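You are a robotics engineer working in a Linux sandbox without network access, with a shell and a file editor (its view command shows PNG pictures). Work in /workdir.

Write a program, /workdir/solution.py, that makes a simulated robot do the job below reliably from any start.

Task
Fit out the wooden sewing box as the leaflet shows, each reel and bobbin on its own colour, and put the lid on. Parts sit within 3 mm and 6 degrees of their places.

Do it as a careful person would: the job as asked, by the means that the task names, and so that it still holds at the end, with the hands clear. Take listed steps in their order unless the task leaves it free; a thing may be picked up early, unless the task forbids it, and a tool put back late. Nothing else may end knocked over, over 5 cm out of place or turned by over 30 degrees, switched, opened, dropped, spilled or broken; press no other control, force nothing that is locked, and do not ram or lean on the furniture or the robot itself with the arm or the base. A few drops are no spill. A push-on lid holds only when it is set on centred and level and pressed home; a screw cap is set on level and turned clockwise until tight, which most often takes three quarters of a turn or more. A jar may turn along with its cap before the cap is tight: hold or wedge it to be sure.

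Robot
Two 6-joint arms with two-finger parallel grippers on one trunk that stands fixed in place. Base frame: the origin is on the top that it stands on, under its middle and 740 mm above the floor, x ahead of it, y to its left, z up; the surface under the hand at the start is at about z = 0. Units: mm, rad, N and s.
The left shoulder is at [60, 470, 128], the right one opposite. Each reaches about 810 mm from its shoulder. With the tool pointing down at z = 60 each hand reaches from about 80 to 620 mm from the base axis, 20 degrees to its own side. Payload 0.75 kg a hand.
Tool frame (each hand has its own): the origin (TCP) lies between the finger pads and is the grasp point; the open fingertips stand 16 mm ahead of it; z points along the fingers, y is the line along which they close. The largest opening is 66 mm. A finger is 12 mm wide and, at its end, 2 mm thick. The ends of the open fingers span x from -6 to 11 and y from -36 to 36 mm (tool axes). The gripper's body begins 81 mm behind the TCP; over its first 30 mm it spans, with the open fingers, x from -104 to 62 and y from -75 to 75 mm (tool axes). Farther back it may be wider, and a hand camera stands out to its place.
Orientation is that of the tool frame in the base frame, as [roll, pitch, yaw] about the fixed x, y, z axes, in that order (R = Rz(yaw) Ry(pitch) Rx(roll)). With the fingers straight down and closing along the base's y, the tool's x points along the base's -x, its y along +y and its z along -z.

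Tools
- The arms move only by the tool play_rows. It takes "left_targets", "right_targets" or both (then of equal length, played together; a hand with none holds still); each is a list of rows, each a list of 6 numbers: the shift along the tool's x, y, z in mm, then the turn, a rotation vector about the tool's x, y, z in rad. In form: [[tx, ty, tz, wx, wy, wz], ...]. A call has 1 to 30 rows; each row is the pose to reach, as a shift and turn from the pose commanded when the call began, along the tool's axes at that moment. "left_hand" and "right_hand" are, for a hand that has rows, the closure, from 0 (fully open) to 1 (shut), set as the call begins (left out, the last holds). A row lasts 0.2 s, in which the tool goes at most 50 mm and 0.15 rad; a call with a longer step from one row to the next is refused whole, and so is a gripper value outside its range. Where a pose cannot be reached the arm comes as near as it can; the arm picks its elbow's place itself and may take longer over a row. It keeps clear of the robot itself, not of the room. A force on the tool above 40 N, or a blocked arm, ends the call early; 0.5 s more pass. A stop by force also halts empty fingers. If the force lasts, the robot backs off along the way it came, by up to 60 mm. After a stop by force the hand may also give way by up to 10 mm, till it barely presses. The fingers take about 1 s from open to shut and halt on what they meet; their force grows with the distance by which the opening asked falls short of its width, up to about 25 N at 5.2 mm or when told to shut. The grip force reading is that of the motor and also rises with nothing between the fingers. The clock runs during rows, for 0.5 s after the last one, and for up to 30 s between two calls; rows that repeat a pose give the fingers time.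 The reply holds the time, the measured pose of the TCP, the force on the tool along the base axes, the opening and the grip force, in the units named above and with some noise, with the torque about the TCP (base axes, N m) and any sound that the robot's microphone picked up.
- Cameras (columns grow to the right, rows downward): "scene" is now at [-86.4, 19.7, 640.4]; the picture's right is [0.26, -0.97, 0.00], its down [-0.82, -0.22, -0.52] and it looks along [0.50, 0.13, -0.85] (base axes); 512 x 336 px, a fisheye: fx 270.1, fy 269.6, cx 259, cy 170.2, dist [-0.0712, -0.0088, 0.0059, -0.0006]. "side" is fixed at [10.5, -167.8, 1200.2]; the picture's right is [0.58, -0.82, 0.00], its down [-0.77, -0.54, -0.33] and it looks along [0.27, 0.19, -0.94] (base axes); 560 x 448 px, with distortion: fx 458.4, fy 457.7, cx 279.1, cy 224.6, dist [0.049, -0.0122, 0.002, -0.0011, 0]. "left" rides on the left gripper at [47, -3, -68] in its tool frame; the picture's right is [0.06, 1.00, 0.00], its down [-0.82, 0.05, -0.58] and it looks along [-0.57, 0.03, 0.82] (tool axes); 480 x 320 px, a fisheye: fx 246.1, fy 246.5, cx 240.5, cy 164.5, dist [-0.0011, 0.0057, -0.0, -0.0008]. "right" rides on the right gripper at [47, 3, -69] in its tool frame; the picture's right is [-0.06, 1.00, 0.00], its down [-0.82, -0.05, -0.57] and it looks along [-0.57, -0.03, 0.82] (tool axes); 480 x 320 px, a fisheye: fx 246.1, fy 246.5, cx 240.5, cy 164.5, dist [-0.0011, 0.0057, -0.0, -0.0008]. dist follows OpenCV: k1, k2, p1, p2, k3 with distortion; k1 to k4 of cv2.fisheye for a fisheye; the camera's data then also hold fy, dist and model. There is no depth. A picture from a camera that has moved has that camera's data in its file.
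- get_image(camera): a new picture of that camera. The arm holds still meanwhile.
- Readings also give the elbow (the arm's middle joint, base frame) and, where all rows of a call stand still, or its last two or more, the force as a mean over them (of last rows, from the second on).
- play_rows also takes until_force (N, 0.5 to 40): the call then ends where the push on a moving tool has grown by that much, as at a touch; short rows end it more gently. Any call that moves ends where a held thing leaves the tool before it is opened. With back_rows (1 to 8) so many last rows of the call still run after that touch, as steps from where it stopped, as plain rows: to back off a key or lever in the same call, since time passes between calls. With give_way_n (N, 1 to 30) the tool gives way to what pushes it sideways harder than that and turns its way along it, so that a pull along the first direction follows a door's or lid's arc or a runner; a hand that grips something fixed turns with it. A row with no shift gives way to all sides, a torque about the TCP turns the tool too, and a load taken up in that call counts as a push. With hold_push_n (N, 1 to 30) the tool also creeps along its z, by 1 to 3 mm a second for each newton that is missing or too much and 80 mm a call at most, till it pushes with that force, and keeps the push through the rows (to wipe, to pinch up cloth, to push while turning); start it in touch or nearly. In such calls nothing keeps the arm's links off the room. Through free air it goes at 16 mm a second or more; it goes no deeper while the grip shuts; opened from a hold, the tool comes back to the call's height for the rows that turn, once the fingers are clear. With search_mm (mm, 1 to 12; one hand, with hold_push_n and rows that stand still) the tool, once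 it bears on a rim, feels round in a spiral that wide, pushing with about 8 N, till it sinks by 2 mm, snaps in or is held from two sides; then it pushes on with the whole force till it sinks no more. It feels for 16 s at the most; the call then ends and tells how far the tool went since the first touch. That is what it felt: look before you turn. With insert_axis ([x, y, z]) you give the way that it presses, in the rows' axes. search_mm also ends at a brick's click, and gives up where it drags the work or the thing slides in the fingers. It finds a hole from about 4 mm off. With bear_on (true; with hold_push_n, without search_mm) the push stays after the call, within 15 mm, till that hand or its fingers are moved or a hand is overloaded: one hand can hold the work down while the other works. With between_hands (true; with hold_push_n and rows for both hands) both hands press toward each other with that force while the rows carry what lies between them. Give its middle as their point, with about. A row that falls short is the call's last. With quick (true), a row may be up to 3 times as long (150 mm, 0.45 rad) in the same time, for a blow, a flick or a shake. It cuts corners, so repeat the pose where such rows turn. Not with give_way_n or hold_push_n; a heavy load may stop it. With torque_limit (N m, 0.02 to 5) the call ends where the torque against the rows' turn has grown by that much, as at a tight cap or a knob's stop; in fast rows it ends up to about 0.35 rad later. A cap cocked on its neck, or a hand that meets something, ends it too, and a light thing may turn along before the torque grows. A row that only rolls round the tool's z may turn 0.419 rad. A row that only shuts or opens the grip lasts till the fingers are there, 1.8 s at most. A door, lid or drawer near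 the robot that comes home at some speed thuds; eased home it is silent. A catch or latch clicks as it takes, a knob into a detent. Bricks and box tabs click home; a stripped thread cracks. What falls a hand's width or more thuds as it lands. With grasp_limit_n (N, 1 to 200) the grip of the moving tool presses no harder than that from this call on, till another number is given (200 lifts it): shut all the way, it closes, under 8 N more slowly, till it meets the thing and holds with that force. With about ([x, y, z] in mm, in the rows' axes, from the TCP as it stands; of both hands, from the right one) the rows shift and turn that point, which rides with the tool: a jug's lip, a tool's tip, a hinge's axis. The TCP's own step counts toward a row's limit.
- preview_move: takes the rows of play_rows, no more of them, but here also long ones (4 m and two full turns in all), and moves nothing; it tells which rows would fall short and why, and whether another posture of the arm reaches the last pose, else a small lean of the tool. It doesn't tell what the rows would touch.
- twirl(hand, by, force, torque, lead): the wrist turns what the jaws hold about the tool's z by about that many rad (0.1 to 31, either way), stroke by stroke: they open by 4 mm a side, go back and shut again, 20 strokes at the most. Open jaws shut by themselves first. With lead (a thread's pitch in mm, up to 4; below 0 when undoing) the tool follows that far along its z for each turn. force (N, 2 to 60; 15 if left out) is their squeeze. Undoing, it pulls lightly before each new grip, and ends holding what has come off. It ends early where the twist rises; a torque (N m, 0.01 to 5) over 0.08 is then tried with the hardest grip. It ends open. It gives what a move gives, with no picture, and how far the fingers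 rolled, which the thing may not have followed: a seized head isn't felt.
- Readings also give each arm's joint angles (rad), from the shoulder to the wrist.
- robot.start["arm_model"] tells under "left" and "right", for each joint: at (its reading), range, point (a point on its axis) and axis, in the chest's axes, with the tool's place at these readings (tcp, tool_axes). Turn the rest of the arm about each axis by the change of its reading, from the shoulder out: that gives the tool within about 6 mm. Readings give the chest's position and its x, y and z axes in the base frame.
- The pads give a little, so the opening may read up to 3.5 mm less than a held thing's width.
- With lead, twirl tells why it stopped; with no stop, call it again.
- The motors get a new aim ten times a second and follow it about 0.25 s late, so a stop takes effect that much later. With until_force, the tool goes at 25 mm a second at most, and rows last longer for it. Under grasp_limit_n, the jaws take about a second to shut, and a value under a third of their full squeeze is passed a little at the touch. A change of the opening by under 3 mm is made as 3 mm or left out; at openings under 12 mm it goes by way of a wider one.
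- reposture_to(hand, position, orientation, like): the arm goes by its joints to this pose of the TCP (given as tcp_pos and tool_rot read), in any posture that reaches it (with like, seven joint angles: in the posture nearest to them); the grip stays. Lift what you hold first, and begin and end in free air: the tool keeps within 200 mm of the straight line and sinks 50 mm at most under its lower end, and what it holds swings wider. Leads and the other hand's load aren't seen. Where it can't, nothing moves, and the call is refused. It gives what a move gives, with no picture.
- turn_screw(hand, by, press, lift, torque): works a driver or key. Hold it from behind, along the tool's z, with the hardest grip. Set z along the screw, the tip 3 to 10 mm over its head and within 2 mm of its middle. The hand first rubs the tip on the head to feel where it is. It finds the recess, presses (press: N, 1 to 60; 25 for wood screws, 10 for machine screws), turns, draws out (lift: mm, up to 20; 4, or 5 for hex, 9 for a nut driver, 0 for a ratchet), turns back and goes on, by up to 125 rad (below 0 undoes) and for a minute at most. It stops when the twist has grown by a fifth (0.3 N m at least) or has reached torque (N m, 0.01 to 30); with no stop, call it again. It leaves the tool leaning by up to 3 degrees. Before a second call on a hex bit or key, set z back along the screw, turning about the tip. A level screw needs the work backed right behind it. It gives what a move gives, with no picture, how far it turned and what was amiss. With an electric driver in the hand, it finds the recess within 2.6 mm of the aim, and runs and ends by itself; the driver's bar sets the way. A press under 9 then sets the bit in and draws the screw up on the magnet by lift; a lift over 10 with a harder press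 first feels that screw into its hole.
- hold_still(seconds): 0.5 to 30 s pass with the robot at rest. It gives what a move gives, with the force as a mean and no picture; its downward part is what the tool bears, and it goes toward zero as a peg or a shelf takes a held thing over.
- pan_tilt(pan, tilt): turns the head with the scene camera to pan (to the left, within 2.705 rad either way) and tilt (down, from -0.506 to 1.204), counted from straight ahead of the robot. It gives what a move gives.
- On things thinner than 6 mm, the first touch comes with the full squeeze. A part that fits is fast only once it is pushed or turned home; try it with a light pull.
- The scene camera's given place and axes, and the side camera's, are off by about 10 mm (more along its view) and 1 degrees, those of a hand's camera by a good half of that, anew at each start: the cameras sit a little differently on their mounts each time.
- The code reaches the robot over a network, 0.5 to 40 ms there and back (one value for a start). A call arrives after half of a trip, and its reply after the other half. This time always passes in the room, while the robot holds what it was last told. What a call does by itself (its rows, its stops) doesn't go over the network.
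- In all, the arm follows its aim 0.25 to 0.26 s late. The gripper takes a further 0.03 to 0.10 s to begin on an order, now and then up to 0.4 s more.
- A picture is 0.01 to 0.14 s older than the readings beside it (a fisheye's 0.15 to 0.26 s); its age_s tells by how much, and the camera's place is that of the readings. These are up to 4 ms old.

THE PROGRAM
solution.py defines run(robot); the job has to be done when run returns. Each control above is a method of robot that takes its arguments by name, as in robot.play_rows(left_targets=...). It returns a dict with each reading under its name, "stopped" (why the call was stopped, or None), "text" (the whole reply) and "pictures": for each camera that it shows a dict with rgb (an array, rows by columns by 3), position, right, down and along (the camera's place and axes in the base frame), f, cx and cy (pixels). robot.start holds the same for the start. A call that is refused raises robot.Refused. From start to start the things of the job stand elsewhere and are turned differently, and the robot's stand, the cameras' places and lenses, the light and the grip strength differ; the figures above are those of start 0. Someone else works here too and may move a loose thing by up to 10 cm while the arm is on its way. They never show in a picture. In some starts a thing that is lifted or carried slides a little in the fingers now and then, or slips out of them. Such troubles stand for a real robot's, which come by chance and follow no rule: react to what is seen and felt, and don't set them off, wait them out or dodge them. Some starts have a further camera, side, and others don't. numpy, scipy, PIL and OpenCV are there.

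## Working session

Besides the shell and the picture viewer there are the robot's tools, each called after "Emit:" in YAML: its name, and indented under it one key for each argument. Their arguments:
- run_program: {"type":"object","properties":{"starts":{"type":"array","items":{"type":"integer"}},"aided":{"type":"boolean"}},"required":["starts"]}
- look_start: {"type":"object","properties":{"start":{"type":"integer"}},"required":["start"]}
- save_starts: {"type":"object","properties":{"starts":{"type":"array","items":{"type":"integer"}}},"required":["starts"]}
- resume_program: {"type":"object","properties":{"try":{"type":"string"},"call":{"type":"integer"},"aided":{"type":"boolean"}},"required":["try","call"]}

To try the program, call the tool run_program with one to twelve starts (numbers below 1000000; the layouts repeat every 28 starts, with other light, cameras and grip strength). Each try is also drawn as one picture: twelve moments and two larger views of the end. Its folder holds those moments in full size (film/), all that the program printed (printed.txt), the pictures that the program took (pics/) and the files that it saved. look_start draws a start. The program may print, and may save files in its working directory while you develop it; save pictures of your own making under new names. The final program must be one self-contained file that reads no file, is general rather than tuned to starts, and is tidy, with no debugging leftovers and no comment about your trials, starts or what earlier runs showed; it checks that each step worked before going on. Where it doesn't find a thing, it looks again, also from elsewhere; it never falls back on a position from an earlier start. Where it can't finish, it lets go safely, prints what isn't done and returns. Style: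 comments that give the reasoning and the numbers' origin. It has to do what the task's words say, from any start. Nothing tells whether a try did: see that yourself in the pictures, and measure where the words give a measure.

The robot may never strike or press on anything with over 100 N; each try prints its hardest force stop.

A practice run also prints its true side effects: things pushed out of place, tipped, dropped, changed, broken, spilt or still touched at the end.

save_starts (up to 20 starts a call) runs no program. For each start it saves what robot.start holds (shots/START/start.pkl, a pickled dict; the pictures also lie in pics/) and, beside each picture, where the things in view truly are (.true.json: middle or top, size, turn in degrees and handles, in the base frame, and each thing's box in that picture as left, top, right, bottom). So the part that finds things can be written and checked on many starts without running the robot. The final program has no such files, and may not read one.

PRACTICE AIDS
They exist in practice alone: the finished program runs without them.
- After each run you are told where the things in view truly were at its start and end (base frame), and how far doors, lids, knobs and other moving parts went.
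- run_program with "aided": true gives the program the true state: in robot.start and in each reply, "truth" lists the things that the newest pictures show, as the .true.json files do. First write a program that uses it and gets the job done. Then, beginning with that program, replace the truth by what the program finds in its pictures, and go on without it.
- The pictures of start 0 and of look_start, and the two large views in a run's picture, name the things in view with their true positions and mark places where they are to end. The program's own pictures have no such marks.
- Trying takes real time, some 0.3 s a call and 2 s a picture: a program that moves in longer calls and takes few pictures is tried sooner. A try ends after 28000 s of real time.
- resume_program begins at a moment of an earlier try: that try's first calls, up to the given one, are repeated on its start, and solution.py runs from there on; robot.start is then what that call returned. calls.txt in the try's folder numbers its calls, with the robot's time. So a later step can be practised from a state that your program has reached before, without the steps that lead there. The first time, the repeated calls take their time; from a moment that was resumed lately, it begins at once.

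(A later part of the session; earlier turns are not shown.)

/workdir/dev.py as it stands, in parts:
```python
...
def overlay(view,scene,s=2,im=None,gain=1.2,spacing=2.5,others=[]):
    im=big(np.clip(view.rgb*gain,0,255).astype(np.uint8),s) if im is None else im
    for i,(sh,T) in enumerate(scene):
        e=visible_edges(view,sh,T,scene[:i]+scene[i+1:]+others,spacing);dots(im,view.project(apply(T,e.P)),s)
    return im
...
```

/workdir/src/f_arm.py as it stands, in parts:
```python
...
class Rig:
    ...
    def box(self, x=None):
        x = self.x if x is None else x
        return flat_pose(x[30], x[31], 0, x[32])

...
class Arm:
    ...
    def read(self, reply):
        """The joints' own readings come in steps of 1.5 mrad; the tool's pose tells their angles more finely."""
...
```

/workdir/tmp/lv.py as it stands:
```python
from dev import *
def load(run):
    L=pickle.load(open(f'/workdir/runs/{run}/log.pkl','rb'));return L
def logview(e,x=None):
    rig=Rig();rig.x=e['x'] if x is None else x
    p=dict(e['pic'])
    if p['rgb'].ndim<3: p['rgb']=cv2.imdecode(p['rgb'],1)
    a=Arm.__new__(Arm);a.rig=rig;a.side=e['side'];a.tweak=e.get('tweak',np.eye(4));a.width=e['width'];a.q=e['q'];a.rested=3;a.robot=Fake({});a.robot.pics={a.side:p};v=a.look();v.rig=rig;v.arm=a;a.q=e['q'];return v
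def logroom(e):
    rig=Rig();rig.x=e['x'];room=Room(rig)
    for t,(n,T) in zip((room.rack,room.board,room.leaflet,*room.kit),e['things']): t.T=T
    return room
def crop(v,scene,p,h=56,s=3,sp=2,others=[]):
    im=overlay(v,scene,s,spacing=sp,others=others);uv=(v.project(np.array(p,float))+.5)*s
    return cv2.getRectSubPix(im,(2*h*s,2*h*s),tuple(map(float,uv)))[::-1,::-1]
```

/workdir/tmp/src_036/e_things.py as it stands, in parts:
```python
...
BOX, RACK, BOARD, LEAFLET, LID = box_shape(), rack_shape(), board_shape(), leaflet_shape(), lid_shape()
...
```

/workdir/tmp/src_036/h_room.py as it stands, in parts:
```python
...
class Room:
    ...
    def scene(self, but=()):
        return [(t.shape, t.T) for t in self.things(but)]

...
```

Emit:
run_program:
  starts: [98,99,96,113,114,4,117,118,119,120,121,122]
  aided: true

```text
start 98: the program ran to its end; ended at 1249 s after 1187 calls; force stops 0; side effects: none; picture: runs/037_start98/film.png
truly, at the start (base frame, mm): wooden sewing box middle [262.0, 41.0, 34.0], turned -82.0 degrees; long divider middle [364.0, -207.0, 30.0], turned 0.0 degrees; short divider middle [364.0, -175.0, 30.0], turned 0.0 degrees; short divider middle [364.0, -143.0, 30.0], turned 0.0 degrees; red cotton reel middle [557.0, 317.0, 22.0], turned 7.0 degrees; red plastic bobbin middle [336.0, 285.0, 21.0], turned -90.0 degrees; blue cotton reel middle [462.0, 363.0, 14.0], turned 89.0 degrees; blue plastic bobbin middle [334.0, 465.0, 21.0], turned -90.0 degrees; green cotton reel middle [346.0, 556.0, 22.0], turned -73.0 degrees; green plastic bobbin middle [335.0, 405.0, 21.0], turned -90.0 degrees; yellow cotton reel middle [427.0, 162.0, 22.0], turned -140.0 degrees; yellow plastic bobbin middle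 [335.0, 345.0, 21.0], turned -90.0 degrees; pincushion middle [268.0, 520.0, 21.0], turned 76.0 degrees; round tape measure middle [216.0, 282.0, 18.0], turned -91.0 degrees; silver thimble middle [230.0, 394.0, 19.0], turned -14.0 degrees; needle case middle [177.0, 223.0, 25.0], turned -38.0 degrees
truly, at the end (base frame, mm): wooden sewing box middle [262.0, 41.0, 34.0], turned -82.0 degrees; long divider middle [262.0, 41.0, 32.0], turned 98.0 degrees; short divider middle [268.0, -3.0, 32.0], turned -172.0 degrees; short divider middle [256.0, 85.0, 32.0], turned -172.0 degrees; red cotton reel middle [290.0, 154.0, 32.0], turned 23.0 degrees; red plastic bobbin middle [322.0, 70.0, 44.0], turned -25.0 degrees; blue cotton reel middle [322.0, -59.0, 32.0], turned 25.0 degrees; blue plastic bobbin middle [289.0, 26.0, 44.0], turned -166.0 degrees; green cotton reel middle [316.0, -19.0, 32.0], turned 176.0 degrees; green plastic bobbin middle [284.0, 64.0, 44.0], turned -136.0 degrees; yellow cotton reel middle [296.0, 115.0, 32.0], turned -176.0 degrees; yellow plastic bobbin middle [327.0, 32.0, 44.0], turned 8.0 degrees; pincushion middle [205.0, 123.0, 28.0], turned -157.0 degrees; round tape measure middle [231.0, -53.0, 21.0], turned -65.0 degrees; silver thimble middle [216.0, 53.0, 41.0], turned -172.0 degrees; needle case middle [222.0, 15.0, 35.0], turned -56.0 degrees
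The box is fitted out and its lid is on.
cpu 110 pictures 216

start 99: the program ran to its end; ended at 1484 s after 1392 calls; force stops 0; side effects: none; picture: runs/037_start99/film.png
truly, at the start (base frame, mm): wooden sewing box middle [339.0, 39.0, 34.0], turned -88.0 degrees; long divider middle [277.0, -205.0, 30.0], turned 2.0 degrees; short divider middle [276.0, -173.0, 30.0], turned 2.0 degrees; short divider middle [275.0, -142.0, 30.0], turned 2.0 degrees; red cotton reel middle [462.0, 285.0, 14.0], turned -92.0 degrees; red plastic bobbin middle [343.0, 250.0, 21.0], turned -88.0 degrees; blue cotton reel middle [191.0, 343.0, 14.0], turned 91.0 degrees; blue plastic bobbin middle [337.0, 430.0, 21.0], turned -88.0 degrees; green cotton reel middle [457.0, 510.0, 22.0], turned 155.0 degrees; green plastic bobbin middle [339.0, 370.0, 21.0], turned -88.0 degrees; yellow cotton reel middle [475.0, 66.0, 22.0], turned -73.0 degrees; yellow plastic bobbin middle [341.0, 310.0, 21.0], turned -88.0 degrees; pincushion middle [177.0, 554.0, 18.0], turned -102.0 degrees; round tape measure middle [229.0, 241.0, 19.0], turned 48.0 degrees; silver thimble middle [491.0, 210.0, 11.0], turned 178.0 degrees; needle case middle [505.0, 304.0, 25.0], turned -123.0 degrees
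truly, at the end (base frame, mm): wooden sewing box middle [339.0, 39.0, 34.0], turned -88.0 degrees; long divider middle [338.0, 39.0, 32.0], turned 92.0 degrees; short divider middle [340.0, -5.0, 32.0], turned 2.0 degrees; short divider middle [337.0, 83.0, 32.0], turned 2.0 degrees; red cotton reel middle [380.0, 148.0, 32.0], turned -86.0 degrees; red plastic bobbin middle [401.0, 59.0, 44.0], turned -40.0 degrees; blue cotton reel middle [386.0, -68.0, 32.0], turned -40.0 degrees; blue plastic bobbin middle [365.0, 21.0, 44.0], turned 142.0 degrees; green cotton reel middle [385.0, -27.0, 32.0], turned 65.0 degrees; green plastic bobbin middle [363.0, 58.0, 44.0], turned -180.0 degrees; yellow cotton reel middle [381.0, 108.0, 32.0], turned -159.0 degrees; yellow plastic bobbin middle [402.0, 22.0, 44.0], turned -67.0 degrees; pincushion middle [293.0, 125.0, 28.0], turned -141.0 degrees; round tape measure middle [297.0, -51.0, 21.0], turned -26.0 degrees; silver thimble middle [294.0, 58.0, 41.0], turned 104.0 degrees; needle case middle [295.0, 18.0, 35.0], turned -166.0 degrees
the arm was held back
the thimble has been moved
The box is fitted out and its lid is on.
cpu 173 pictures 258

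start 96: the program ran to its end; ended at 1196 s after 1202 calls; force stops 0; side effects: none; picture: runs/037_start96/film.png
truly, at the start (base frame, mm): wooden sewing box middle [378.0, 55.0, 34.0], turned -80.0 degrees; long divider middle [252.0, -209.0, 30.0], turned 2.0 degrees; short divider middle [251.0, -177.0, 30.0], turned 2.0 degrees; short divider middle [250.0, -145.0, 30.0], turned 2.0 degrees; red cotton reel middle [136.0, 296.0, 22.0], turned -18.0 degrees; red plastic bobbin middle [354.0, 265.0, 21.0], turned -90.0 degrees; blue cotton reel middle [477.0, 286.0, 22.0], turned -166.0 degrees; blue plastic bobbin middle [354.0, 445.0, 21.0], turned -90.0 degrees; green cotton reel middle [312.0, 388.0, 30.0], turned -17.0 degrees; green plastic bobbin middle [354.0, 385.0, 21.0], turned -90.0 degrees; yellow cotton reel middle [568.0, 481.0, 22.0], turned 117.0 degrees; yellow plastic bobbin middle [354.0, 325.0, 21.0], turned -90.0 degrees; pincushion middle [518.0, 360.0, 18.0], turned 150.0 degrees; round tape measure middle [135.0, 171.0, 11.0], turned 57.0 degrees; silver thimble middle [229.0, 25.0, 11.0], turned 106.0 degrees; needle case middle [203.0, 486.0, 25.0], turned -54.0 degrees
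truly, at the end (base frame, mm): wooden sewing box middle [377.0, 55.0, 34.0], turned -80.0 degrees; long divider middle [377.0, 55.0, 32.0], turned -80.0 degrees; short divider middle [385.0, 12.0, 32.0], turned -170.0 degrees; short divider middle [370.0, 98.0, 32.0], turned 10.0 degrees; red cotton reel middle [402.0, 169.0, 32.0], turned 98.0 degrees; red plastic bobbin middle [436.0, 84.0, 44.0], turned -49.0 degrees; blue cotton reel middle [440.0, -44.0, 32.0], turned 162.0 degrees; blue plastic bobbin middle [405.0, 41.0, 44.0], turned 3.0 degrees; green cotton reel middle [433.0, -5.0, 32.0], turned -82.0 degrees; green plastic bobbin middle [399.0, 78.0, 44.0], turned 176.0 degrees; yellow cotton reel middle [409.0, 130.0, 32.0], turned 41.0 degrees; yellow plastic bobbin middle [442.0, 47.0, 44.0], turned -158.0 degrees; pincushion middle [320.0, 134.0, 28.0], turned 55.0 degrees; round tape measure middle [350.0, -39.0, 21.0], turned 80.0 degrees; silver thimble middle [330.0, 67.0, 41.0], turned 12.0 degrees; needle case middle [337.0, 28.0, 35.0], turned 13.0 degrees
the pincushion has been moved
The box is fitted out and its lid is on.
cpu 98 pictures 222

start 113: the program ran to its end; ended at 1155 s after 1191 calls; force stops 0; side effects: none; picture: runs/037_start113/film.png
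truly, at the start (base frame, mm): wooden sewing box middle [326.0, 56.0, 34.0], turned -92.0 degrees; long divider middle [348.0, -200.0, 30.0], turned -16.0 degrees; short divider middle [357.0, -169.0, 30.0], turned -16.0 degrees; short divider middle [365.0, -139.0, 30.0], turned -16.0 degrees; red cotton reel middle [514.0, 368.0, 22.0], turned 116.0 degrees; red plastic bobbin middle [354.0, 265.0, 21.0], turned -90.0 degrees; blue cotton reel middle [476.0, 44.0, 22.0], turned -44.0 degrees; blue plastic bobbin middle [354.0, 445.0, 21.0], turned -90.0 degrees; green cotton reel middle [218.0, 501.0, 22.0], turned -79.0 degrees; green plastic bobbin middle [354.0, 385.0, 21.0], turned -90.0 degrees; yellow cotton reel middle [555.0, 301.0, 22.0], turned 9.0 degrees; yellow plastic bobbin middle [354.0, 325.0, 21.0], turned -90.0 degrees; pincushion middle [222.0, 400.0, 22.0], turned 59.0 degrees; round tape measure middle [108.0, 178.0, 11.0], turned 139.0 degrees; silver thimble middle [392.0, 332.0, 19.0], turned 41.0 degrees; needle case middle [192.0, 212.0, 25.0], turned -151.0 degrees
truly, at the end (base frame, mm): wooden sewing box middle [328.0, 54.0, 34.0], turned -91.0 degrees; long divider middle [328.0, 54.0, 32.0], turned 89.0 degrees; short divider middle [327.0, 10.0, 32.0], turned -1.0 degrees; short divider middle [329.0, 99.0, 32.0], turned -1.0 degrees; red cotton reel middle [374.0, 161.0, 32.0], turned 30.0 degrees; red plastic bobbin middle [391.0, 72.0, 44.0], turned -48.0 degrees; blue cotton reel middle [369.0, -55.0, 32.0], turned -8.0 degrees; blue plastic bobbin middle [352.0, 34.0, 44.0], turned 144.0 degrees; green cotton reel middle [370.0, -15.0, 32.0], turned 55.0 degrees; green plastic bobbin middle [353.0, 73.0, 44.0], turned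 -156.0 degrees; yellow cotton reel middle [373.0, 121.0, 32.0], turned 12.0 degrees; yellow plastic bobbin middle [390.0, 34.0, 44.0], turned 76.0 degrees; pincushion middle [286.0, 143.0, 28.0], turned 36.0 degrees; round tape measure middle [281.0, -33.0, 21.0], turned 147.0 degrees; silver thimble middle [284.0, 75.0, 41.0], turned -51.0 degrees; needle case middle [283.0, 35.0, 35.0], turned 167.0 degrees
The box is fitted out and its lid is on.
cpu 104 pictures 222

start 114: the program ran to its end; ended at 1061 s after 1062 calls; force stops 0; side effects: none; picture: runs/037_start114/film.png
truly, at the start (base frame, mm): wooden sewing box middle [269.0, 54.0, 34.0], turned -147.0 degrees; long divider middle [395.0, -231.0, 30.0], turned -4.0 degrees; short divider middle [397.0, -199.0, 30.0], turned -4.0 degrees; short divider middle [399.0, -167.0, 30.0], turned -4.0 degrees; red cotton reel middle [465.0, 266.0, 22.0], turned 176.0 degrees; red plastic bobbin middle [354.0, 265.0, 21.0], turned -90.0 degrees; blue cotton reel middle [145.0, 268.0, 22.0], turned 52.0 degrees; blue plastic bobbin middle [354.0, 445.0, 21.0], turned -90.0 degrees; green cotton reel middle [219.0, 284.0, 22.0], turned 38.0 degrees; green plastic bobbin middle [354.0, 385.0, 21.0], turned -90.0 degrees; yellow cotton reel middle [508.0, 371.0, 22.0], turned 18.0 degrees; yellow plastic bobbin middle [354.0, 325.0, 21.0], turned -90.0 degrees; pincushion middle [251.0, 488.0, 23.0], turned 34.0 degrees; round tape measure middle [401.0, 568.0, 11.0], turned -125.0 degrees; silver thimble middle [293.0, 573.0, 11.0], turned -83.0 degrees; needle case middle [515.0, 422.0, 25.0], turned 73.0 degrees
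truly, at the end (base frame, mm): wooden sewing box middle [269.0, 54.0, 34.0], turned -147.0 degrees; long divider middle [269.0, 54.0, 32.0], turned 33.0 degrees; short divider middle [232.0, 30.0, 32.0], turned 123.0 degrees; short divider middle [305.0, 77.0, 32.0], turned 123.0 degrees; red cotton reel middle [383.0, 75.0, 32.0], turned 44.0 degrees; red plastic bobbin middle [319.0, 12.0, 44.0], turned -68.0 degrees; blue cotton reel middle [202.0, -43.0, 32.0], turned 55.0 degrees; blue plastic bobbin middle [266.0, 23.0, 44.0], turned -145.0 degrees; green cotton reel middle [235.0, -20.0, 32.0], turned -33.0 degrees; green plastic bobbin middle [298.0, 43.0, 44.0], turned -135.0 degrees; yellow cotton reel middle [349.0, 54.0, 32.0], turned 126.0 degrees; yellow plastic bobbin middle [287.0, -9.0, 44.0], turned -113.0 degrees; pincushion middle [320.0, 138.0, 28.0], turned -130.0 degrees; round tape measure middle [171.0, 43.0, 21.0], turned -87.0 degrees; silver thimble middle [262.0, 102.0, 41.0], turned 114.0 degrees; needle case middle [228.0, 80.0, 35.0], turned -70.0 degrees
the thimble has been moved
The box is fitted out and its lid is on.
cpu 80 pictures 193

start 4: the program ran to its end; ended at 1023 s after 1044 calls; force stops 0; side effects: none; picture: runs/037_start4/film.png
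truly, at the start (base frame, mm): wooden sewing box middle [278.0, 44.0, 34.0], turned -95.0 degrees; long divider middle [274.0, -207.0, 30.0], turned -5.0 degrees; short divider middle [277.0, -175.0, 30.0], turned -5.0 degrees; short divider middle [279.0, -143.0, 30.0], turned -5.0 degrees; red cotton reel middle [115.0, 329.0, 22.0], turned -142.0 degrees; red plastic bobbin middle [304.0, 265.0, 21.0], turned -90.0 degrees; blue cotton reel middle [371.0, 232.0, 30.0], turned 73.0 degrees; blue plastic bobbin middle [304.0, 445.0, 21.0], turned -90.0 degrees; green cotton reel middle [195.0, 427.0, 30.0], turned 60.0 degrees; green plastic bobbin middle [304.0, 385.0, 21.0], turned -90.0 degrees; yellow cotton reel middle [291.0, 579.0, 22.0], turned 10.0 degrees; yellow plastic bobbin middle [304.0, 325.0, 21.0], turned -90.0 degrees; pincushion middle [500.0, 316.0, 18.0], turned 139.0 degrees; round tape measure middle [507.0, 483.0, 11.0], turned -140.0 degrees; silver thimble middle [483.0, 410.0, 11.0], turned -72.0 degrees; needle case middle [250.0, 296.0, 33.0], turned -147.0 degrees
truly, at the end (base frame, mm): wooden sewing box middle [277.0, 45.0, 34.0], turned -95.0 degrees; long divider middle [277.0, 45.0, 32.0], turned 85.0 degrees; short divider middle [273.0, 1.0, 32.0], turned 175.0 degrees; short divider middle [281.0, 88.0, 32.0], turned -5.0 degrees; red cotton reel middle [331.0, 148.0, 32.0], turned 138.0 degrees; red plastic bobbin middle [341.0, 59.0, 44.0], turned -37.0 degrees; blue cotton reel middle [311.0, -67.0, 32.0], turned 41.0 degrees; blue plastic bobbin middle [300.0, 24.0, 44.0], turned -173.0 degrees; green cotton reel middle [315.0, -27.0, 32.0], turned 175.0 degrees; green plastic bobbin middle [303.0, 61.0, 44.0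], turned -153.0 degrees; yellow cotton reel middle [327.0, 108.0, 32.0], turned -32.0 degrees; yellow plastic bobbin middle [338.0, 20.0, 44.0], turned -109.0 degrees; pincushion middle [242.0, 136.0, 28.0], turned 22.0 degrees; round tape measure middle [226.0, -39.0, 21.0], turned 77.0 degrees; silver thimble middle [235.0, 68.0, 41.0], turned 148.0 degrees; needle case middle [232.0, 28.0, 35.0], turned 134.0 degrees
the thimble has been moved
The box is fitted out and its lid is on.
cpu 74 pictures 197

start 117: the program ran to its end; ended at 1344 s after 1209 calls; force stops 0; side effects: none; picture: runs/037_start117/film.png
truly, at the start (base frame, mm): wooden sewing box middle [272.0, 1.0, 34.0], turned -92.0 degrees; long divider middle [358.0, -277.0, 30.0], turned -4.0 degrees; short divider middle [360.0, -245.0, 30.0], turned -4.0 degrees; short divider middle [362.0, -213.0, 30.0], turned -4.0 degrees; red cotton reel middle [257.0, 378.0, 30.0], turned 80.0 degrees; red plastic bobbin middle [304.0, 215.0, 21.0], turned -90.0 degrees; blue cotton reel middle [166.0, 380.0, 14.0], turned -85.0 degrees; blue plastic bobbin middle [304.0, 395.0, 21.0], turned -90.0 degrees; green cotton reel middle [68.0, 127.0, 22.0], turned -22.0 degrees; green plastic bobbin middle [304.0, 335.0, 21.0], turned -90.0 degrees; yellow cotton reel middle [420.0, 100.0, 22.0], turned -133.0 degrees; yellow plastic bobbin middle [304.0, 275.0, 21.0], turned -90.0 degrees; pincushion middle [524.0, 360.0, 18.0], turned 108.0 degrees; round tape measure middle [357.0, 462.0, 11.0], turned 52.0 degrees; silver thimble middle [448.0, 294.0, 11.0], turned -7.0 degrees; needle case middle [216.0, 330.0, 33.0], turned -32.0 degrees
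truly, at the end (base frame, mm): wooden sewing box middle [272.0, 1.0, 34.0], turned -92.0 degrees; long divider middle [271.0, 1.0, 32.0], turned 88.0 degrees; short divider middle [270.0, -43.0, 32.0], turned 178.0 degrees; short divider middle [273.0, 45.0, 32.0], turned 178.0 degrees; red cotton reel middle [319.0, 107.0, 32.0], turned -25.0 degrees; red plastic bobbin middle [336.0, 18.0, 44.0], turned -42.0 degrees; blue cotton reel middle [311.0, -109.0, 32.0], turned -49.0 degrees; blue plastic bobbin middle [295.0, -19.0, 44.0], turned 169.0 degrees; green cotton reel middle [313.0, -69.0, 32.0], turned 36.0 degrees; green plastic bobbin middle [298.0, 19.0, 44.0], turned -169.0 degrees; yellow cotton reel middle [318.0, 68.0, 32.0], turned 147.0 degrees; yellow plastic bobbin middle [333.0, -20.0, 44.0], turned 164.0 degrees; pincushion middle [232.0, 90.0, 28.0], turned 73.0 degrees; round tape measure middle [224.0, -86.0, 21.0], turned -10.0 degrees; silver thimble middle [229.0, 22.0, 41.0], turned -114.0 degrees; needle case middle [227.0, -18.0, 35.0], turned 0.0 degrees
The box is fitted out and its lid is on.
cpu 121 pictures 228

start 118: the program ran to its end; ended at 1676 s after 1678 calls; force stops 0; side effects: none; picture: runs/037_start118/film.png
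truly, at the start (base frame, mm): wooden sewing box middle [262.0, -10.0, 34.0], turned -91.0 degrees; long divider middle [320.0, -301.0, 30.0], turned 6.0 degrees; short divider middle [316.0, -269.0, 30.0], turned 6.0 degrees; short divider middle [313.0, -237.0, 30.0], turned 6.0 degrees; red cotton reel middle [163.0, 310.0, 30.0], turned -154.0 degrees; red plastic bobbin middle [268.0, 217.0, 21.0], turned -93.0 degrees; blue cotton reel middle [488.0, 296.0, 22.0], turned -144.0 degrees; blue plastic bobbin middle [278.0, 397.0, 21.0], turned -93.0 degrees; green cotton reel middle [240.0, 167.0, 25.0], turned -173.0 degrees; green plastic bobbin middle [275.0, 337.0, 21.0], turned -93.0 degrees; yellow cotton reel middle [415.0, 309.0, 22.0], turned -149.0 degrees; yellow plastic bobbin middle [272.0, 277.0, 21.0], turned -93.0 degrees; pincushion middle [348.0, 531.0, 18.0], turned -160.0 degrees; round tape measure middle [198.0, 526.0, 11.0], turned -127.0 degrees; silver thimble middle [528.0, 402.0, 11.0], turned 45.0 degrees; needle case middle [201.0, 421.0, 33.0], turned 122.0 degrees
truly, at the end (base frame, mm): wooden sewing box middle [260.0, -8.0, 34.0], turned -91.0 degrees; long divider middle [260.0, -8.0, 32.0], turned 89.0 degrees; short divider middle [259.0, -52.0, 32.0], turned 179.0 degrees; short divider middle [261.0, 36.0, 32.0], turned -1.0 degrees; red cotton reel middle [306.0, 100.0, 32.0], turned 148.0 degrees; red plastic bobbin middle [324.0, 10.0, 44.0], turned -31.0 degrees; blue cotton reel middle [302.0, -117.0, 32.0], turned 170.0 degrees; blue plastic bobbin middle [284.0, -27.0, 44.0], turned -80.0 degrees; green cotton reel middle [303.0, -76.0, 32.0], turned -4.0 degrees; green plastic bobbin middle [285.0, 11.0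, 44.0], turned -169.0 degrees; yellow cotton reel middle [305.0, 59.0, 32.0], turned 148.0 degrees; yellow plastic bobbin middle [322.0, -28.0, 44.0], turned 119.0 degrees; pincushion middle [218.0, 80.0, 28.0], turned -149.0 degrees; round tape measure middle [215.0, -94.0, 21.0], turned 123.0 degrees; silver thimble middle [216.0, 13.0, 41.0], turned -71.0 degrees; needle case middle [216.0, -28.0, 35.0], turned 153.0 degrees
no hand can get at the tape measure
the thimble has been moved
the lid would not go in
The box is fitted out and its lid is on.
cpu 153 pictures 312

start 119: the program ran to its end; ended at 1130 s after 1127 calls; force stops 0; side effects: none; picture: runs/037_start119/film.png
truly, at the start (base frame, mm): wooden sewing box middle [192.0, -8.0, 34.0], turned -84.0 degrees; long divider middle [416.0, -251.0, 30.0], turned -4.0 degrees; short divider middle [419.0, -219.0, 30.0], turned -4.0 degrees; short divider middle [421.0, -187.0, 30.0], turned -4.0 degrees; red cotton reel middle [145.0, 175.0, 22.0], turned -58.0 degrees; red plastic bobbin middle [359.0, 208.0, 21.0], turned -90.0 degrees; blue cotton reel middle [329.0, 441.0, 22.0], turned -29.0 degrees; blue plastic bobbin middle [357.0, 388.0, 21.0], turned -90.0 degrees; green cotton reel middle [144.0, 327.0, 22.0], turned -166.0 degrees; green plastic bobbin middle [358.0, 328.0, 21.0], turned -90.0 degrees; yellow cotton reel middle [436.0, 14.0, 22.0], turned 79.0 degrees; yellow plastic bobbin middle [358.0, 268.0, 21.0], turned -90.0 degrees; pincushion middle [527.0, 354.0, 18.0], turned -169.0 degrees; round tape measure middle [286.0, 212.0, 19.0], turned -90.0 degrees; silver thimble middle [456.0, 62.0, 11.0], turned -109.0 degrees; needle case middle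 [212.0, 299.0, 9.0], turned -84.0 degrees
truly, at the end (base frame, mm): wooden sewing box middle [192.0, -8.0, 34.0], turned -84.0 degrees; long divider middle [191.0, -8.0, 32.0], turned 96.0 degrees; short divider middle [196.0, -52.0, 32.0], turned -174.0 degrees; short divider middle [187.0, 36.0, 32.0], turned -174.0 degrees; red cotton reel middle [225.0, 104.0, 32.0], turned -24.0 degrees; red plastic bobbin middle [252.0, 17.0, 44.0], turned -72.0 degrees; blue cotton reel middle [246.0, -111.0, 32.0], turned -110.0 degrees; blue plastic bobbin middle [218.0, -25.0, 44.0], turned -51.0 degrees; green cotton reel middle [242.0, -72.0, 32.0], turned -73.0 degrees; green plastic bobbin middle [214.0, 13.0, 44.0], turned -50.0 degrees; yellow cotton reel middle [228.0, 64.0, 32.0], turned 38.0 degrees; yellow plastic bobbin middle [256.0, -21.0, 44.0], turned -53.0 degrees; pincushion middle [138.0, 75.0, 28.0], turned -14.0 degrees; round tape measure middle [157.0, -100.0, 21.0], turned -176.0 degrees; silver thimble middle [146.0, 7.0, 41.0], turned 46.0 degrees; needle case middle [150.0, -33.0, 35.0], turned -43.0 degrees
The box is fitted out and its lid is on.
cpu 86 pictures 193

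start 120: the program ran to its end; ended at 978 s after 1030 calls; force stops 0; side effects: none; picture: runs/037_start120/film.png
truly, at the start (base frame, mm): wooden sewing box middle [229.0, 61.0, 34.0], turned 170.0 degrees; long divider middle [330.0, -205.0, 30.0], turned -12.0 degrees; short divider middle [336.0, -173.0, 30.0], turned -12.0 degrees; short divider middle [343.0, -142.0, 30.0], turned -12.0 degrees; red cotton reel middle [429.0, -24.0, 22.0], turned -79.0 degrees; red plastic bobbin middle [354.0, 265.0, 21.0], turned -90.0 degrees; blue cotton reel middle [577.0, 361.0, 22.0], turned -70.0 degrees; blue plastic bobbin middle [354.0, 445.0, 21.0], turned -90.0 degrees; green cotton reel middle [518.0, 453.0, 22.0], turned -104.0 degrees; green plastic bobbin middle [354.0, 385.0, 21.0], turned -90.0 degrees; yellow cotton reel middle [445.0, 446.0, 30.0], turned -56.0 degrees; yellow plastic bobbin middle [354.0, 325.0, 21.0], turned -90.0 degrees; pincushion middle [273.0, 479.0, 26.0], turned 14.0 degrees; round tape measure middle [258.0, 255.0, 19.0], turned 41.0 degrees; silver thimble middle [167.0, 274.0, 11.0], turned 107.0 degrees; needle case middle [453.0, 106.0, 25.0], turned 26.0 degrees
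truly, at the end (base frame, mm): wooden sewing box middle [229.0, 61.0, 34.0], turned 170.0 degrees; long divider middle [229.0, 61.0, 32.0], turned -10.0 degrees; short divider middle [186.0, 69.0, 32.0], turned -100.0 degrees; short divider middle [273.0, 54.0, 32.0], turned 80.0 degrees; red cotton reel middle [327.0, -1.0, 32.0], turned -134.0 degrees; red plastic bobbin middle [237.0, -4.0, 44.0], turned -150.0 degrees; blue cotton reel middle [115.0, 37.0, 32.0], turned 132.0 degrees; blue plastic bobbin middle [205.0, 40.0, 44.0], turned 163.0 degrees; green cotton reel middle [154.0, 30.0, 32.0], turned 68.0 degrees; green plastic bobbin middle [244.0, 33.0, 44.0], turned 4.0 degrees; yellow cotton reel middle [288.0, 6.0, 32.0], turned -66.0 degrees; yellow plastic bobbin middle [199.0, 3.0, 44.0], turned -149.0 degrees; pincushion middle [323.0, 89.0, 28.0], turned -129.0 degrees; round tape measure middle [150.0, 120.0, 21.0], turned -53.0 degrees; silver thimble middle [257.0, 102.0, 41.0], turned 157.0 degrees; needle case middle [217.0, 107.0, 35.0], turned -86.0 degrees
the red reel has been moved
The box is fitted out and its lid is on.
cpu 72 pictures 190

start 121: the program ran to its end; ended at 999 s after 1015 calls; force stops 0; side effects: none; picture: runs/037_start121/film.png
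truly, at the start (base frame, mm): wooden sewing box middle [241.0, 6.0, 34.0], turned 32.0 degrees; long divider middle [230.0, -263.0, 30.0], turned -12.0 degrees; short divider middle [237.0, -231.0, 30.0], turned -12.0 degrees; short divider middle [243.0, -200.0, 30.0], turned -12.0 degrees; red cotton reel middle [444.0, 360.0, 22.0], turned -31.0 degrees; red plastic bobbin middle [304.0, 215.0, 21.0], turned -90.0 degrees; blue cotton reel middle [128.0, 265.0, 22.0], turned 119.0 degrees; blue plastic bobbin middle [304.0, 395.0, 21.0], turned -90.0 degrees; green cotton reel middle [289.0, 544.0, 22.0], turned -10.0 degrees; green plastic bobbin middle [304.0, 335.0, 21.0], turned -90.0 degrees; yellow cotton reel middle [478.0, 260.0, 22.0], turned -167.0 degrees; yellow plastic bobbin middle [304.0, 275.0, 21.0], turned -90.0 degrees; pincushion middle [224.0, 408.0, 26.0], turned -147.0 degrees; round tape measure middle [198.0, 219.0, 19.0], turned -113.0 degrees; silver thimble middle [390.0, 319.0, 19.0], turned -170.0 degrees; needle case middle [339.0, 525.0, 25.0], turned -2.0 degrees
truly, at the end (base frame, mm): wooden sewing box middle [241.0, 7.0, 34.0], turned 32.0 degrees; long divider middle [242.0, 6.0, 32.0], turned 32.0 degrees; short divider middle [279.0, 30.0, 32.0], turned 122.0 degrees; short divider middle [204.0, -17.0, 32.0], turned 122.0 degrees; red cotton reel middle [127.0, -14.0, 32.0], turned -179.0 degrees; red plastic bobbin middle [192.0, 50.0, 44.0], turned -97.0 degrees; blue cotton reel middle [310.0, 101.0, 32.0], turned -13.0 degrees; blue plastic bobbin middle [244.0, 37.0, 44.0], turned -127.0 degrees; green cotton reel middle [276.0, 80.0, 32.0], turned 68.0 degrees; green plastic bobbin middle [212.0, 17.0,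 44.0], turned -61.0 degrees; yellow cotton reel middle [161.0, 7.0, 32.0], turned 75.0 degrees; yellow plastic bobbin middle [224.0, 70.0, 44.0], turned -91.0 degrees; pincushion middle [190.0, -78.0, 28.0], turned -142.0 degrees; round tape measure middle [339.0, 16.0, 21.0], turned 8.0 degrees; silver thimble middle [248.0, -41.0, 41.0], turned 102.0 degrees; needle case middle [281.0, -20.0, 35.0], turned 104.0 degrees
The box is fitted out and its lid is on.
cpu 68 pictures 179

start 122: the program ran to its end; ended at 1249 s after 1240 calls; force stops 0; side effects: none; picture: runs/037_start122/film.png
truly, at the start (base frame, mm): wooden sewing box middle [320.0, -34.0, 34.0], turned -172.0 degrees; long divider middle [332.0, -251.0, 30.0], turned -6.0 degrees; short divider middle [335.0, -219.0, 30.0], turned -6.0 degrees; short divider middle [338.0, -188.0, 30.0], turned -6.0 degrees; red cotton reel middle [431.0, 492.0, 22.0], turned 23.0 degrees; red plastic bobbin middle [354.0, 215.0, 21.0], turned -90.0 degrees; blue cotton reel middle [116.0, 103.0, 22.0], turned -158.0 degrees; blue plastic bobbin middle [354.0, 395.0, 21.0], turned -90.0 degrees; green cotton reel middle [346.0, 148.0, 14.0], turned 177.0 degrees; green plastic bobbin middle [354.0, 335.0, 21.0], turned -90.0 degrees; yellow cotton reel middle [456.0, 131.0, 22.0], turned -66.0 degrees; yellow plastic bobbin middle [354.0, 275.0, 21.0], turned -90.0 degrees; pincushion middle [118.0, 219.0, 18.0], turned 105.0 degrees; round tape measure middle [236.0, 411.0, 18.0], turned -129.0 degrees; silver thimble middle [252.0, 262.0, 19.0], turned 93.0 degrees; needle case middle [208.0, 338.0, 9.0], turned -89.0 degrees
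truly, at the end (base frame, mm): wooden sewing box middle [320.0, -32.0, 34.0], turned -172.0 degrees; long divider middle [320.0, -32.0, 32.0], turned 8.0 degrees; short divider middle [276.0, -38.0, 32.0], turned 98.0 degrees; short divider middle [363.0, -26.0, 32.0], turned 98.0 degrees; red cotton reel middle [433.0, -62.0, 32.0], turned -32.0 degrees; red plastic bobbin middle [346.0, -93.0, 44.0], turned -109.0 degrees; blue cotton reel middle [219.0, -91.0, 32.0], turned -151.0 degrees; blue plastic bobbin middle [304.0, -60.0, 44.0], turned -7.0 degrees; green cotton reel middle [258.0, -85.0, 32.0], turned -110.0 degrees; green plastic bobbin middle [342.0, -54.0, 44.0], turned -126.0 degrees; yellow cotton reel middle [393.0, -66.0, 32.0], turned -117.0 degrees; yellow plastic bobbin middle [309.0, -97.0, 44.0], turned -84.0 degrees; pincushion middle [401.0, 25.0, 28.0], turned -23.0 degrees; round tape measure middle [227.0, 0.0, 21.0], turned -12.0 degrees; silver thimble middle [333.0, 15.0, 41.0], turned 71.0 degrees; needle case middle [294.0, 9.0, 35.0], turned -48.0 degrees
The box is fitted out and its lid is on.
cpu 107 pictures 235
```

```bash
cd /workdir; cat runs/037_start118/printed.txt | cut -c1-200; cat tmp/t10.py; grep -n "TROUBLE\|==\|attempts\|refused" runs/037_start118/notes.txt | cut -c1-130; grep -h "preview refused" runs/037_start*/notes.txt | wc -l;  grep -c "there False\|there 0" runs/037_start*/notes.txt
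```

```text
no hand can get at the tape measure
the thimble has been moved
the lid would not go in
The box is fitted out and its lid is on.
cpu 153 pictures 312
import glob,re,collections
st=collections.defaultdict(list)
for f in sorted(glob.glob('/workdir/runs/03[0-4]*/notes.txt')):
    cur=None
    for l in open(f):
        m=re.match(r'\s*\d+ == (.*?) (left|right) ',l)
        if m: cur=m.group(1)
        m=re.match(r'\s*\d+ attempts (\d+)',l)
        if m: st[cur.split()[-1] if 'div' not in cur else cur].append(int(m.group(1)))
        if 'TROUBLE' in l: print(f.split('/')[-2],cur,l.strip()[:100])
for k,v in st.items(): print(k,len(v),sorted(collections.Counter(v).items()))
104: 32 == long divider right seat 4.66 [ 311.2 -297.7    8. ] 0.00
125: 47 attempts 1
128: 48 == short divider right seat 6.24 [ 304.3 -234.     8. ] 0.00
154: 67 attempts 2
157: 68 == short divider right seat 1.87 [ 307.8 -265.9    8. ] 0.00
178: 83 attempts 1
187: 86 == yellow reel left seat 0.35 [402.3 308.9  -0. ] 0.02
202: 91 attempts 1
222: 96 == green reel left table 6.99 [232.3 175.4   2.6] 0.32
230:101 == green reel right seat 0.47 [398.1 -18.    0.3] 0.02
243:106 attempts 1
246:107 == blue reel left seat 3.18 [482.6 301.3   0.1] 0.04
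259:112 attempts 1
262:113 == red reel left seat 3.77 [149.4 317.9   0.7] 0.01
277:118 attempts 1
294:122 == yellow bobbin left seat 5.05 [262.  281.2  14.8] 0.02
312:128 attempts 2
315:129 == green bobbin left seat 2.98 [266.1 341.2  14.9] 0.02
331:134 attempts 1
334:135 == blue bobbin left seat 3.86 [268.1 402.7  14.6] 0.02
350:140 attempts 1
353:141 == red bobbin left seat 3.37 [257.9 221.8  14.4] 0.02
366:146 attempts 1
371:148 preview refused 22.43
372:148 preview refused 22.85
373:148 == tape measure left table 23.82 [186.6 529.6   0.9] 0.01
374:148 refused the hand would come too near to the robot
375:148 preview refused 24.72
376:148 preview refused 24.94
377:148 == tape measure left table 26.22 [186.6 529.6   0.9] 0.01
378:148 refused the hand would come too near to the robot
379:148 preview refused 26.51
380:148 TROUBLE Trouble('no hand can get at the tape measure')
383:149 preview refused 22.35
384:149 preview refused 22.87
385:149 == tape measure left table 23.63 [188.1 529.7   1.1] 0.01
394:154 == tape measure left seat 15.18 [419.6 479.6   0.6] 0.01
414:163 attempts 1
417:165 preview refused 1.96
418:165 == needle case left seat 2.34 [190.1 429.3   8.4] 0.01
432:170 attempts 1
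436:174 == thimble left seat 2.44 [517.4 406.9   0.3] 0.01
439:176 TROUBLE Trouble('the thimble has been moved')
444:180 == thimble left seat 2.46 [521.5 475.7   0. ] 0.02
457:185 attempts 1
460:186 == pincushion left seat 14.89 [338.1 533.5   2.5] 0.02
463:187 == pincushion left table 13.07 [337.3 535.9   1.5] 0.01
471:192 == pincushion left seat 6.11 [440.5 399.7   0.4] 0.01
484:197 attempts 1
521:204 == lid right seat 0.27 [ 327.6 -494.4    0. ] 0.00
604:267 TROUBLE Trouble('the lid would not go in')
656:308 attempts 8
28
runs/037_start113/notes.txt:1
runs/037_start114/notes.txt:0
runs/037_start117/notes.txt:0
runs/037_start118/notes.txt:0
runs/037_start119/notes.txt:0
runs/037_start120/notes.txt:0
runs/037_start121/notes.txt:0
runs/037_start122/notes.txt:0
runs/037_start4/notes.txt:0
runs/037_start96/notes.txt:2
runs/037_start98/notes.txt:0
runs/037_start99/notes.txt:2
```

```bash
cd /workdir; grep -n -B8 -A8 "held back" runs/037_start99/notes.txt | cut -c1-150; sed -n '/== lid/,$p' runs/037_start118/notes.txt | grep -v "over\|load" | cut -c1-130 | head -60
```

```text
314-135 check needle case 0.84 0.90
315-135 check thimble 0.74 0.90
316-135 refit red reel 153 0.77 [ 0.1 -0.3  0.3]
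317-136 refit red reel 215 0.58 [ 0.3 -0.5 -0.8]
318-136 grasp [ 0.3 -0.3 -0.6] 27.40
319-137 load 179 0.51 0.51 [ 0.3  0.2  0.  -0.1  1.6  0.1] w 27.00
320-137 spin 0.41 [0.4]
321-138 load 184 0.48 0.70 [ 0.8 -0.3 -3.   0.5  1.7 -0.1] w 27.00
322:138 TROUBLE Trouble('the arm was held back')
323-139 load 169 0.72 0.72 [-0.  0.  0. -0.  0.  0.] w 27.00
324-139 spin 0.48 [0.5]
325-140 load 169 0.71 0.71 [-0.  0.  0.  0.  0. -0.] w 27.00
326-142 large board 40 0.54 0.38 189 0.72 [ 1.3 -2.3]
327-142 check yellow bobbin 0.75 0.90
328-142 check red bobbin 0.78 0.90
329-142 check tape measure 0.76 0.90
330-143 check red bobbin 0.78 0.90
204 == lid right seat 0.27 [ 327.6 -494.4    0. ] 0.00
205 large lid 40 0.65 0.62 266 0.91 [-0.6 -0. ]
205 refit lid 430 0.90 [0. 0. 1.]
206 refit lid 374 0.88 [-0.2  0.2  0.2]
206 grasp [-0.2  0.3 -0.2] 27.40
207 spin 0.16 [0.2]
209 helper None
210 helper None
211 helper None
211 arrive []
211 box 0.85
212 calibrate left (961, (0.83), 0)
213 calibrate left (1073, (0.79), 2)
214 calibrate left (1036, (0.83), 2)
214 spin 0.16 [0.2]
216 helper None
217 helper None
218 helper None
218 arrive []
218 box 0.86
219 calibrate left (970, (0.82), 0)
220 calibrate left (1078, (0.8), 2)
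221 calibrate left (1036, (0.82), 1)
221 spin 0.16 [0.2]
223 helper None
224 helper None
225 helper 0.57
227 arrive [(467, (0.58))]
229 off [ 1.5 -0.8 13.7] [-0.1 -0.3  0.2] [1.  2.6 0.5]
231 off [-0.9  0.4  6.7] [-0.4  0.2 -0.2] [ 2.3  8.3 14.3]
233 off [-0.5 -2.  13.5] [-0.4  0.1  0.1] [ 4.6 10.1 -0.7]
235 off [-0.1  0.4  6.9] [ 0.2 -0.3 -0.3] [1.9 2.9 2.7]
237 off [ 0.6 -0.6 15.5] [-0.2 -0.  -0. ] [1.2 1.6 0.5]
239 off [ 0.  -0.8  3.9] [-1.7 -0.  -0. ] [-0.9  0.   8.8]
241 off [-0.  -0.2 14.9] [-0.7  0.8  0.1] [ 4.7 10.1 -1.1]
243 off [0.2 1.6 5. ] [ 1.3 -0.1 -0. ] [-3.5 -7.8  0.3]
245 off [ 0.2  0.1 17. ] [ 0.2 -0.  -0. ] [ 3.9  9.3 -0.4]
247 off [-0.4  1.1  3.5] [-0.   0.5  0.1] [ 1.8 -1.4  2.5]
249 off [-0.5 -0.7 16.8] [-0.   0.  -0.1] [ 4.5  9.2 -0.5]
251 off [-0.1  0.4  5. ] [-0.1  0.6  0.1] [ 0.3 -1.   2.9]
253 off [-0.4 -1.  15.4] [-0.2 -0.   0.1] [ 4.   9.9 -0.5]
255 off [-0.   1.8  6.6] [ 0.5 -0.2  0.1] [-2.8 -7.5 -2.8]
257 off [ 0.5 -0.4 16.3] [-0.1 -0.1 -0.2] [ 4.3  9.2 -0.2]
259 off [0.1 0.6 7.7] [ 0.6 -0.1 -0.2] [-0.5 -4.   2.8]
261 off [ 0.  -0.  17.5] [-0.   0.  -0.1] [ 2.9  7.1 -1.1]
263 off [0.2 0.2 6.6] [-0.1 -0.  -0.1] [-1.5 -4.   1.4]
265 off [-0.  -0.5 16.3] [ 0.1 -0.1  0.2] [ 4.1  9.2 -1.5]
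267 off [-0.1 -0.   5.9] [-0.4  0.  -0. ] [-1.9 -5.7  0.2]
267 TROUBLE Trouble('the lid would not go in')
268 spin 0.36 [0.4]
270 helper None
271 helper None
272 helper 0.60
274 arrive [(485, (0.6))]
276 off [-0.  -0.8 15.2] [-0.1 -0.2  0.1] [-0.3  0.9  1.4]
278 off [-0.3 -0.6  3.8] [-1.6  0.   0.1] [ 0.2 -1.1  7.2]
280 off [-0.3  0.2 16.3] [-0.2  0.   0.4] [ 3.8  9.3 -0.8]
282 off [-0.4  1.3  8.1] [ 1.  -0.2 -0.4] [2.3 0.3 3.3]
284 off [ 1.1  0.5 15. ] [-0.1 -0.2  0.2] [ 4.1  9.9 -1.3]
286 off [0.1 1.  7.3] [ 0.8 -0.3 -0.2] [-1.9 -2.3  0.2]
```

```bash
cd /workdir; cat > tmp/t17.py <<'E'
exec(open('tmp/lv.py').read())
L=load('037_start118')['log']
rows=[]
for j in (207,208,209,224,265,266):
    e=L[j];room=logroom(e)
    for t,s in zip(room.kit,e['seated']): t.seated=s
    v=logview(e)
    rows.append(cv2.resize(overlay(v,[(BOX,room.rig.box())],2,others=room.scene([room.box]),spacing=5),(720,480))[::-1,::-1])
    print(j,e['side'],e['held'])
cv2.imwrite('tmp/o.png',np.vstack([np.hstack(rows[i:i+2]) for i in (0,2,4)])[...,::-1])
E
./py tmp/t17.py
```

```text
207 right lid
208 left None
209 left None
224 left None
265 right lid
266 left None
```

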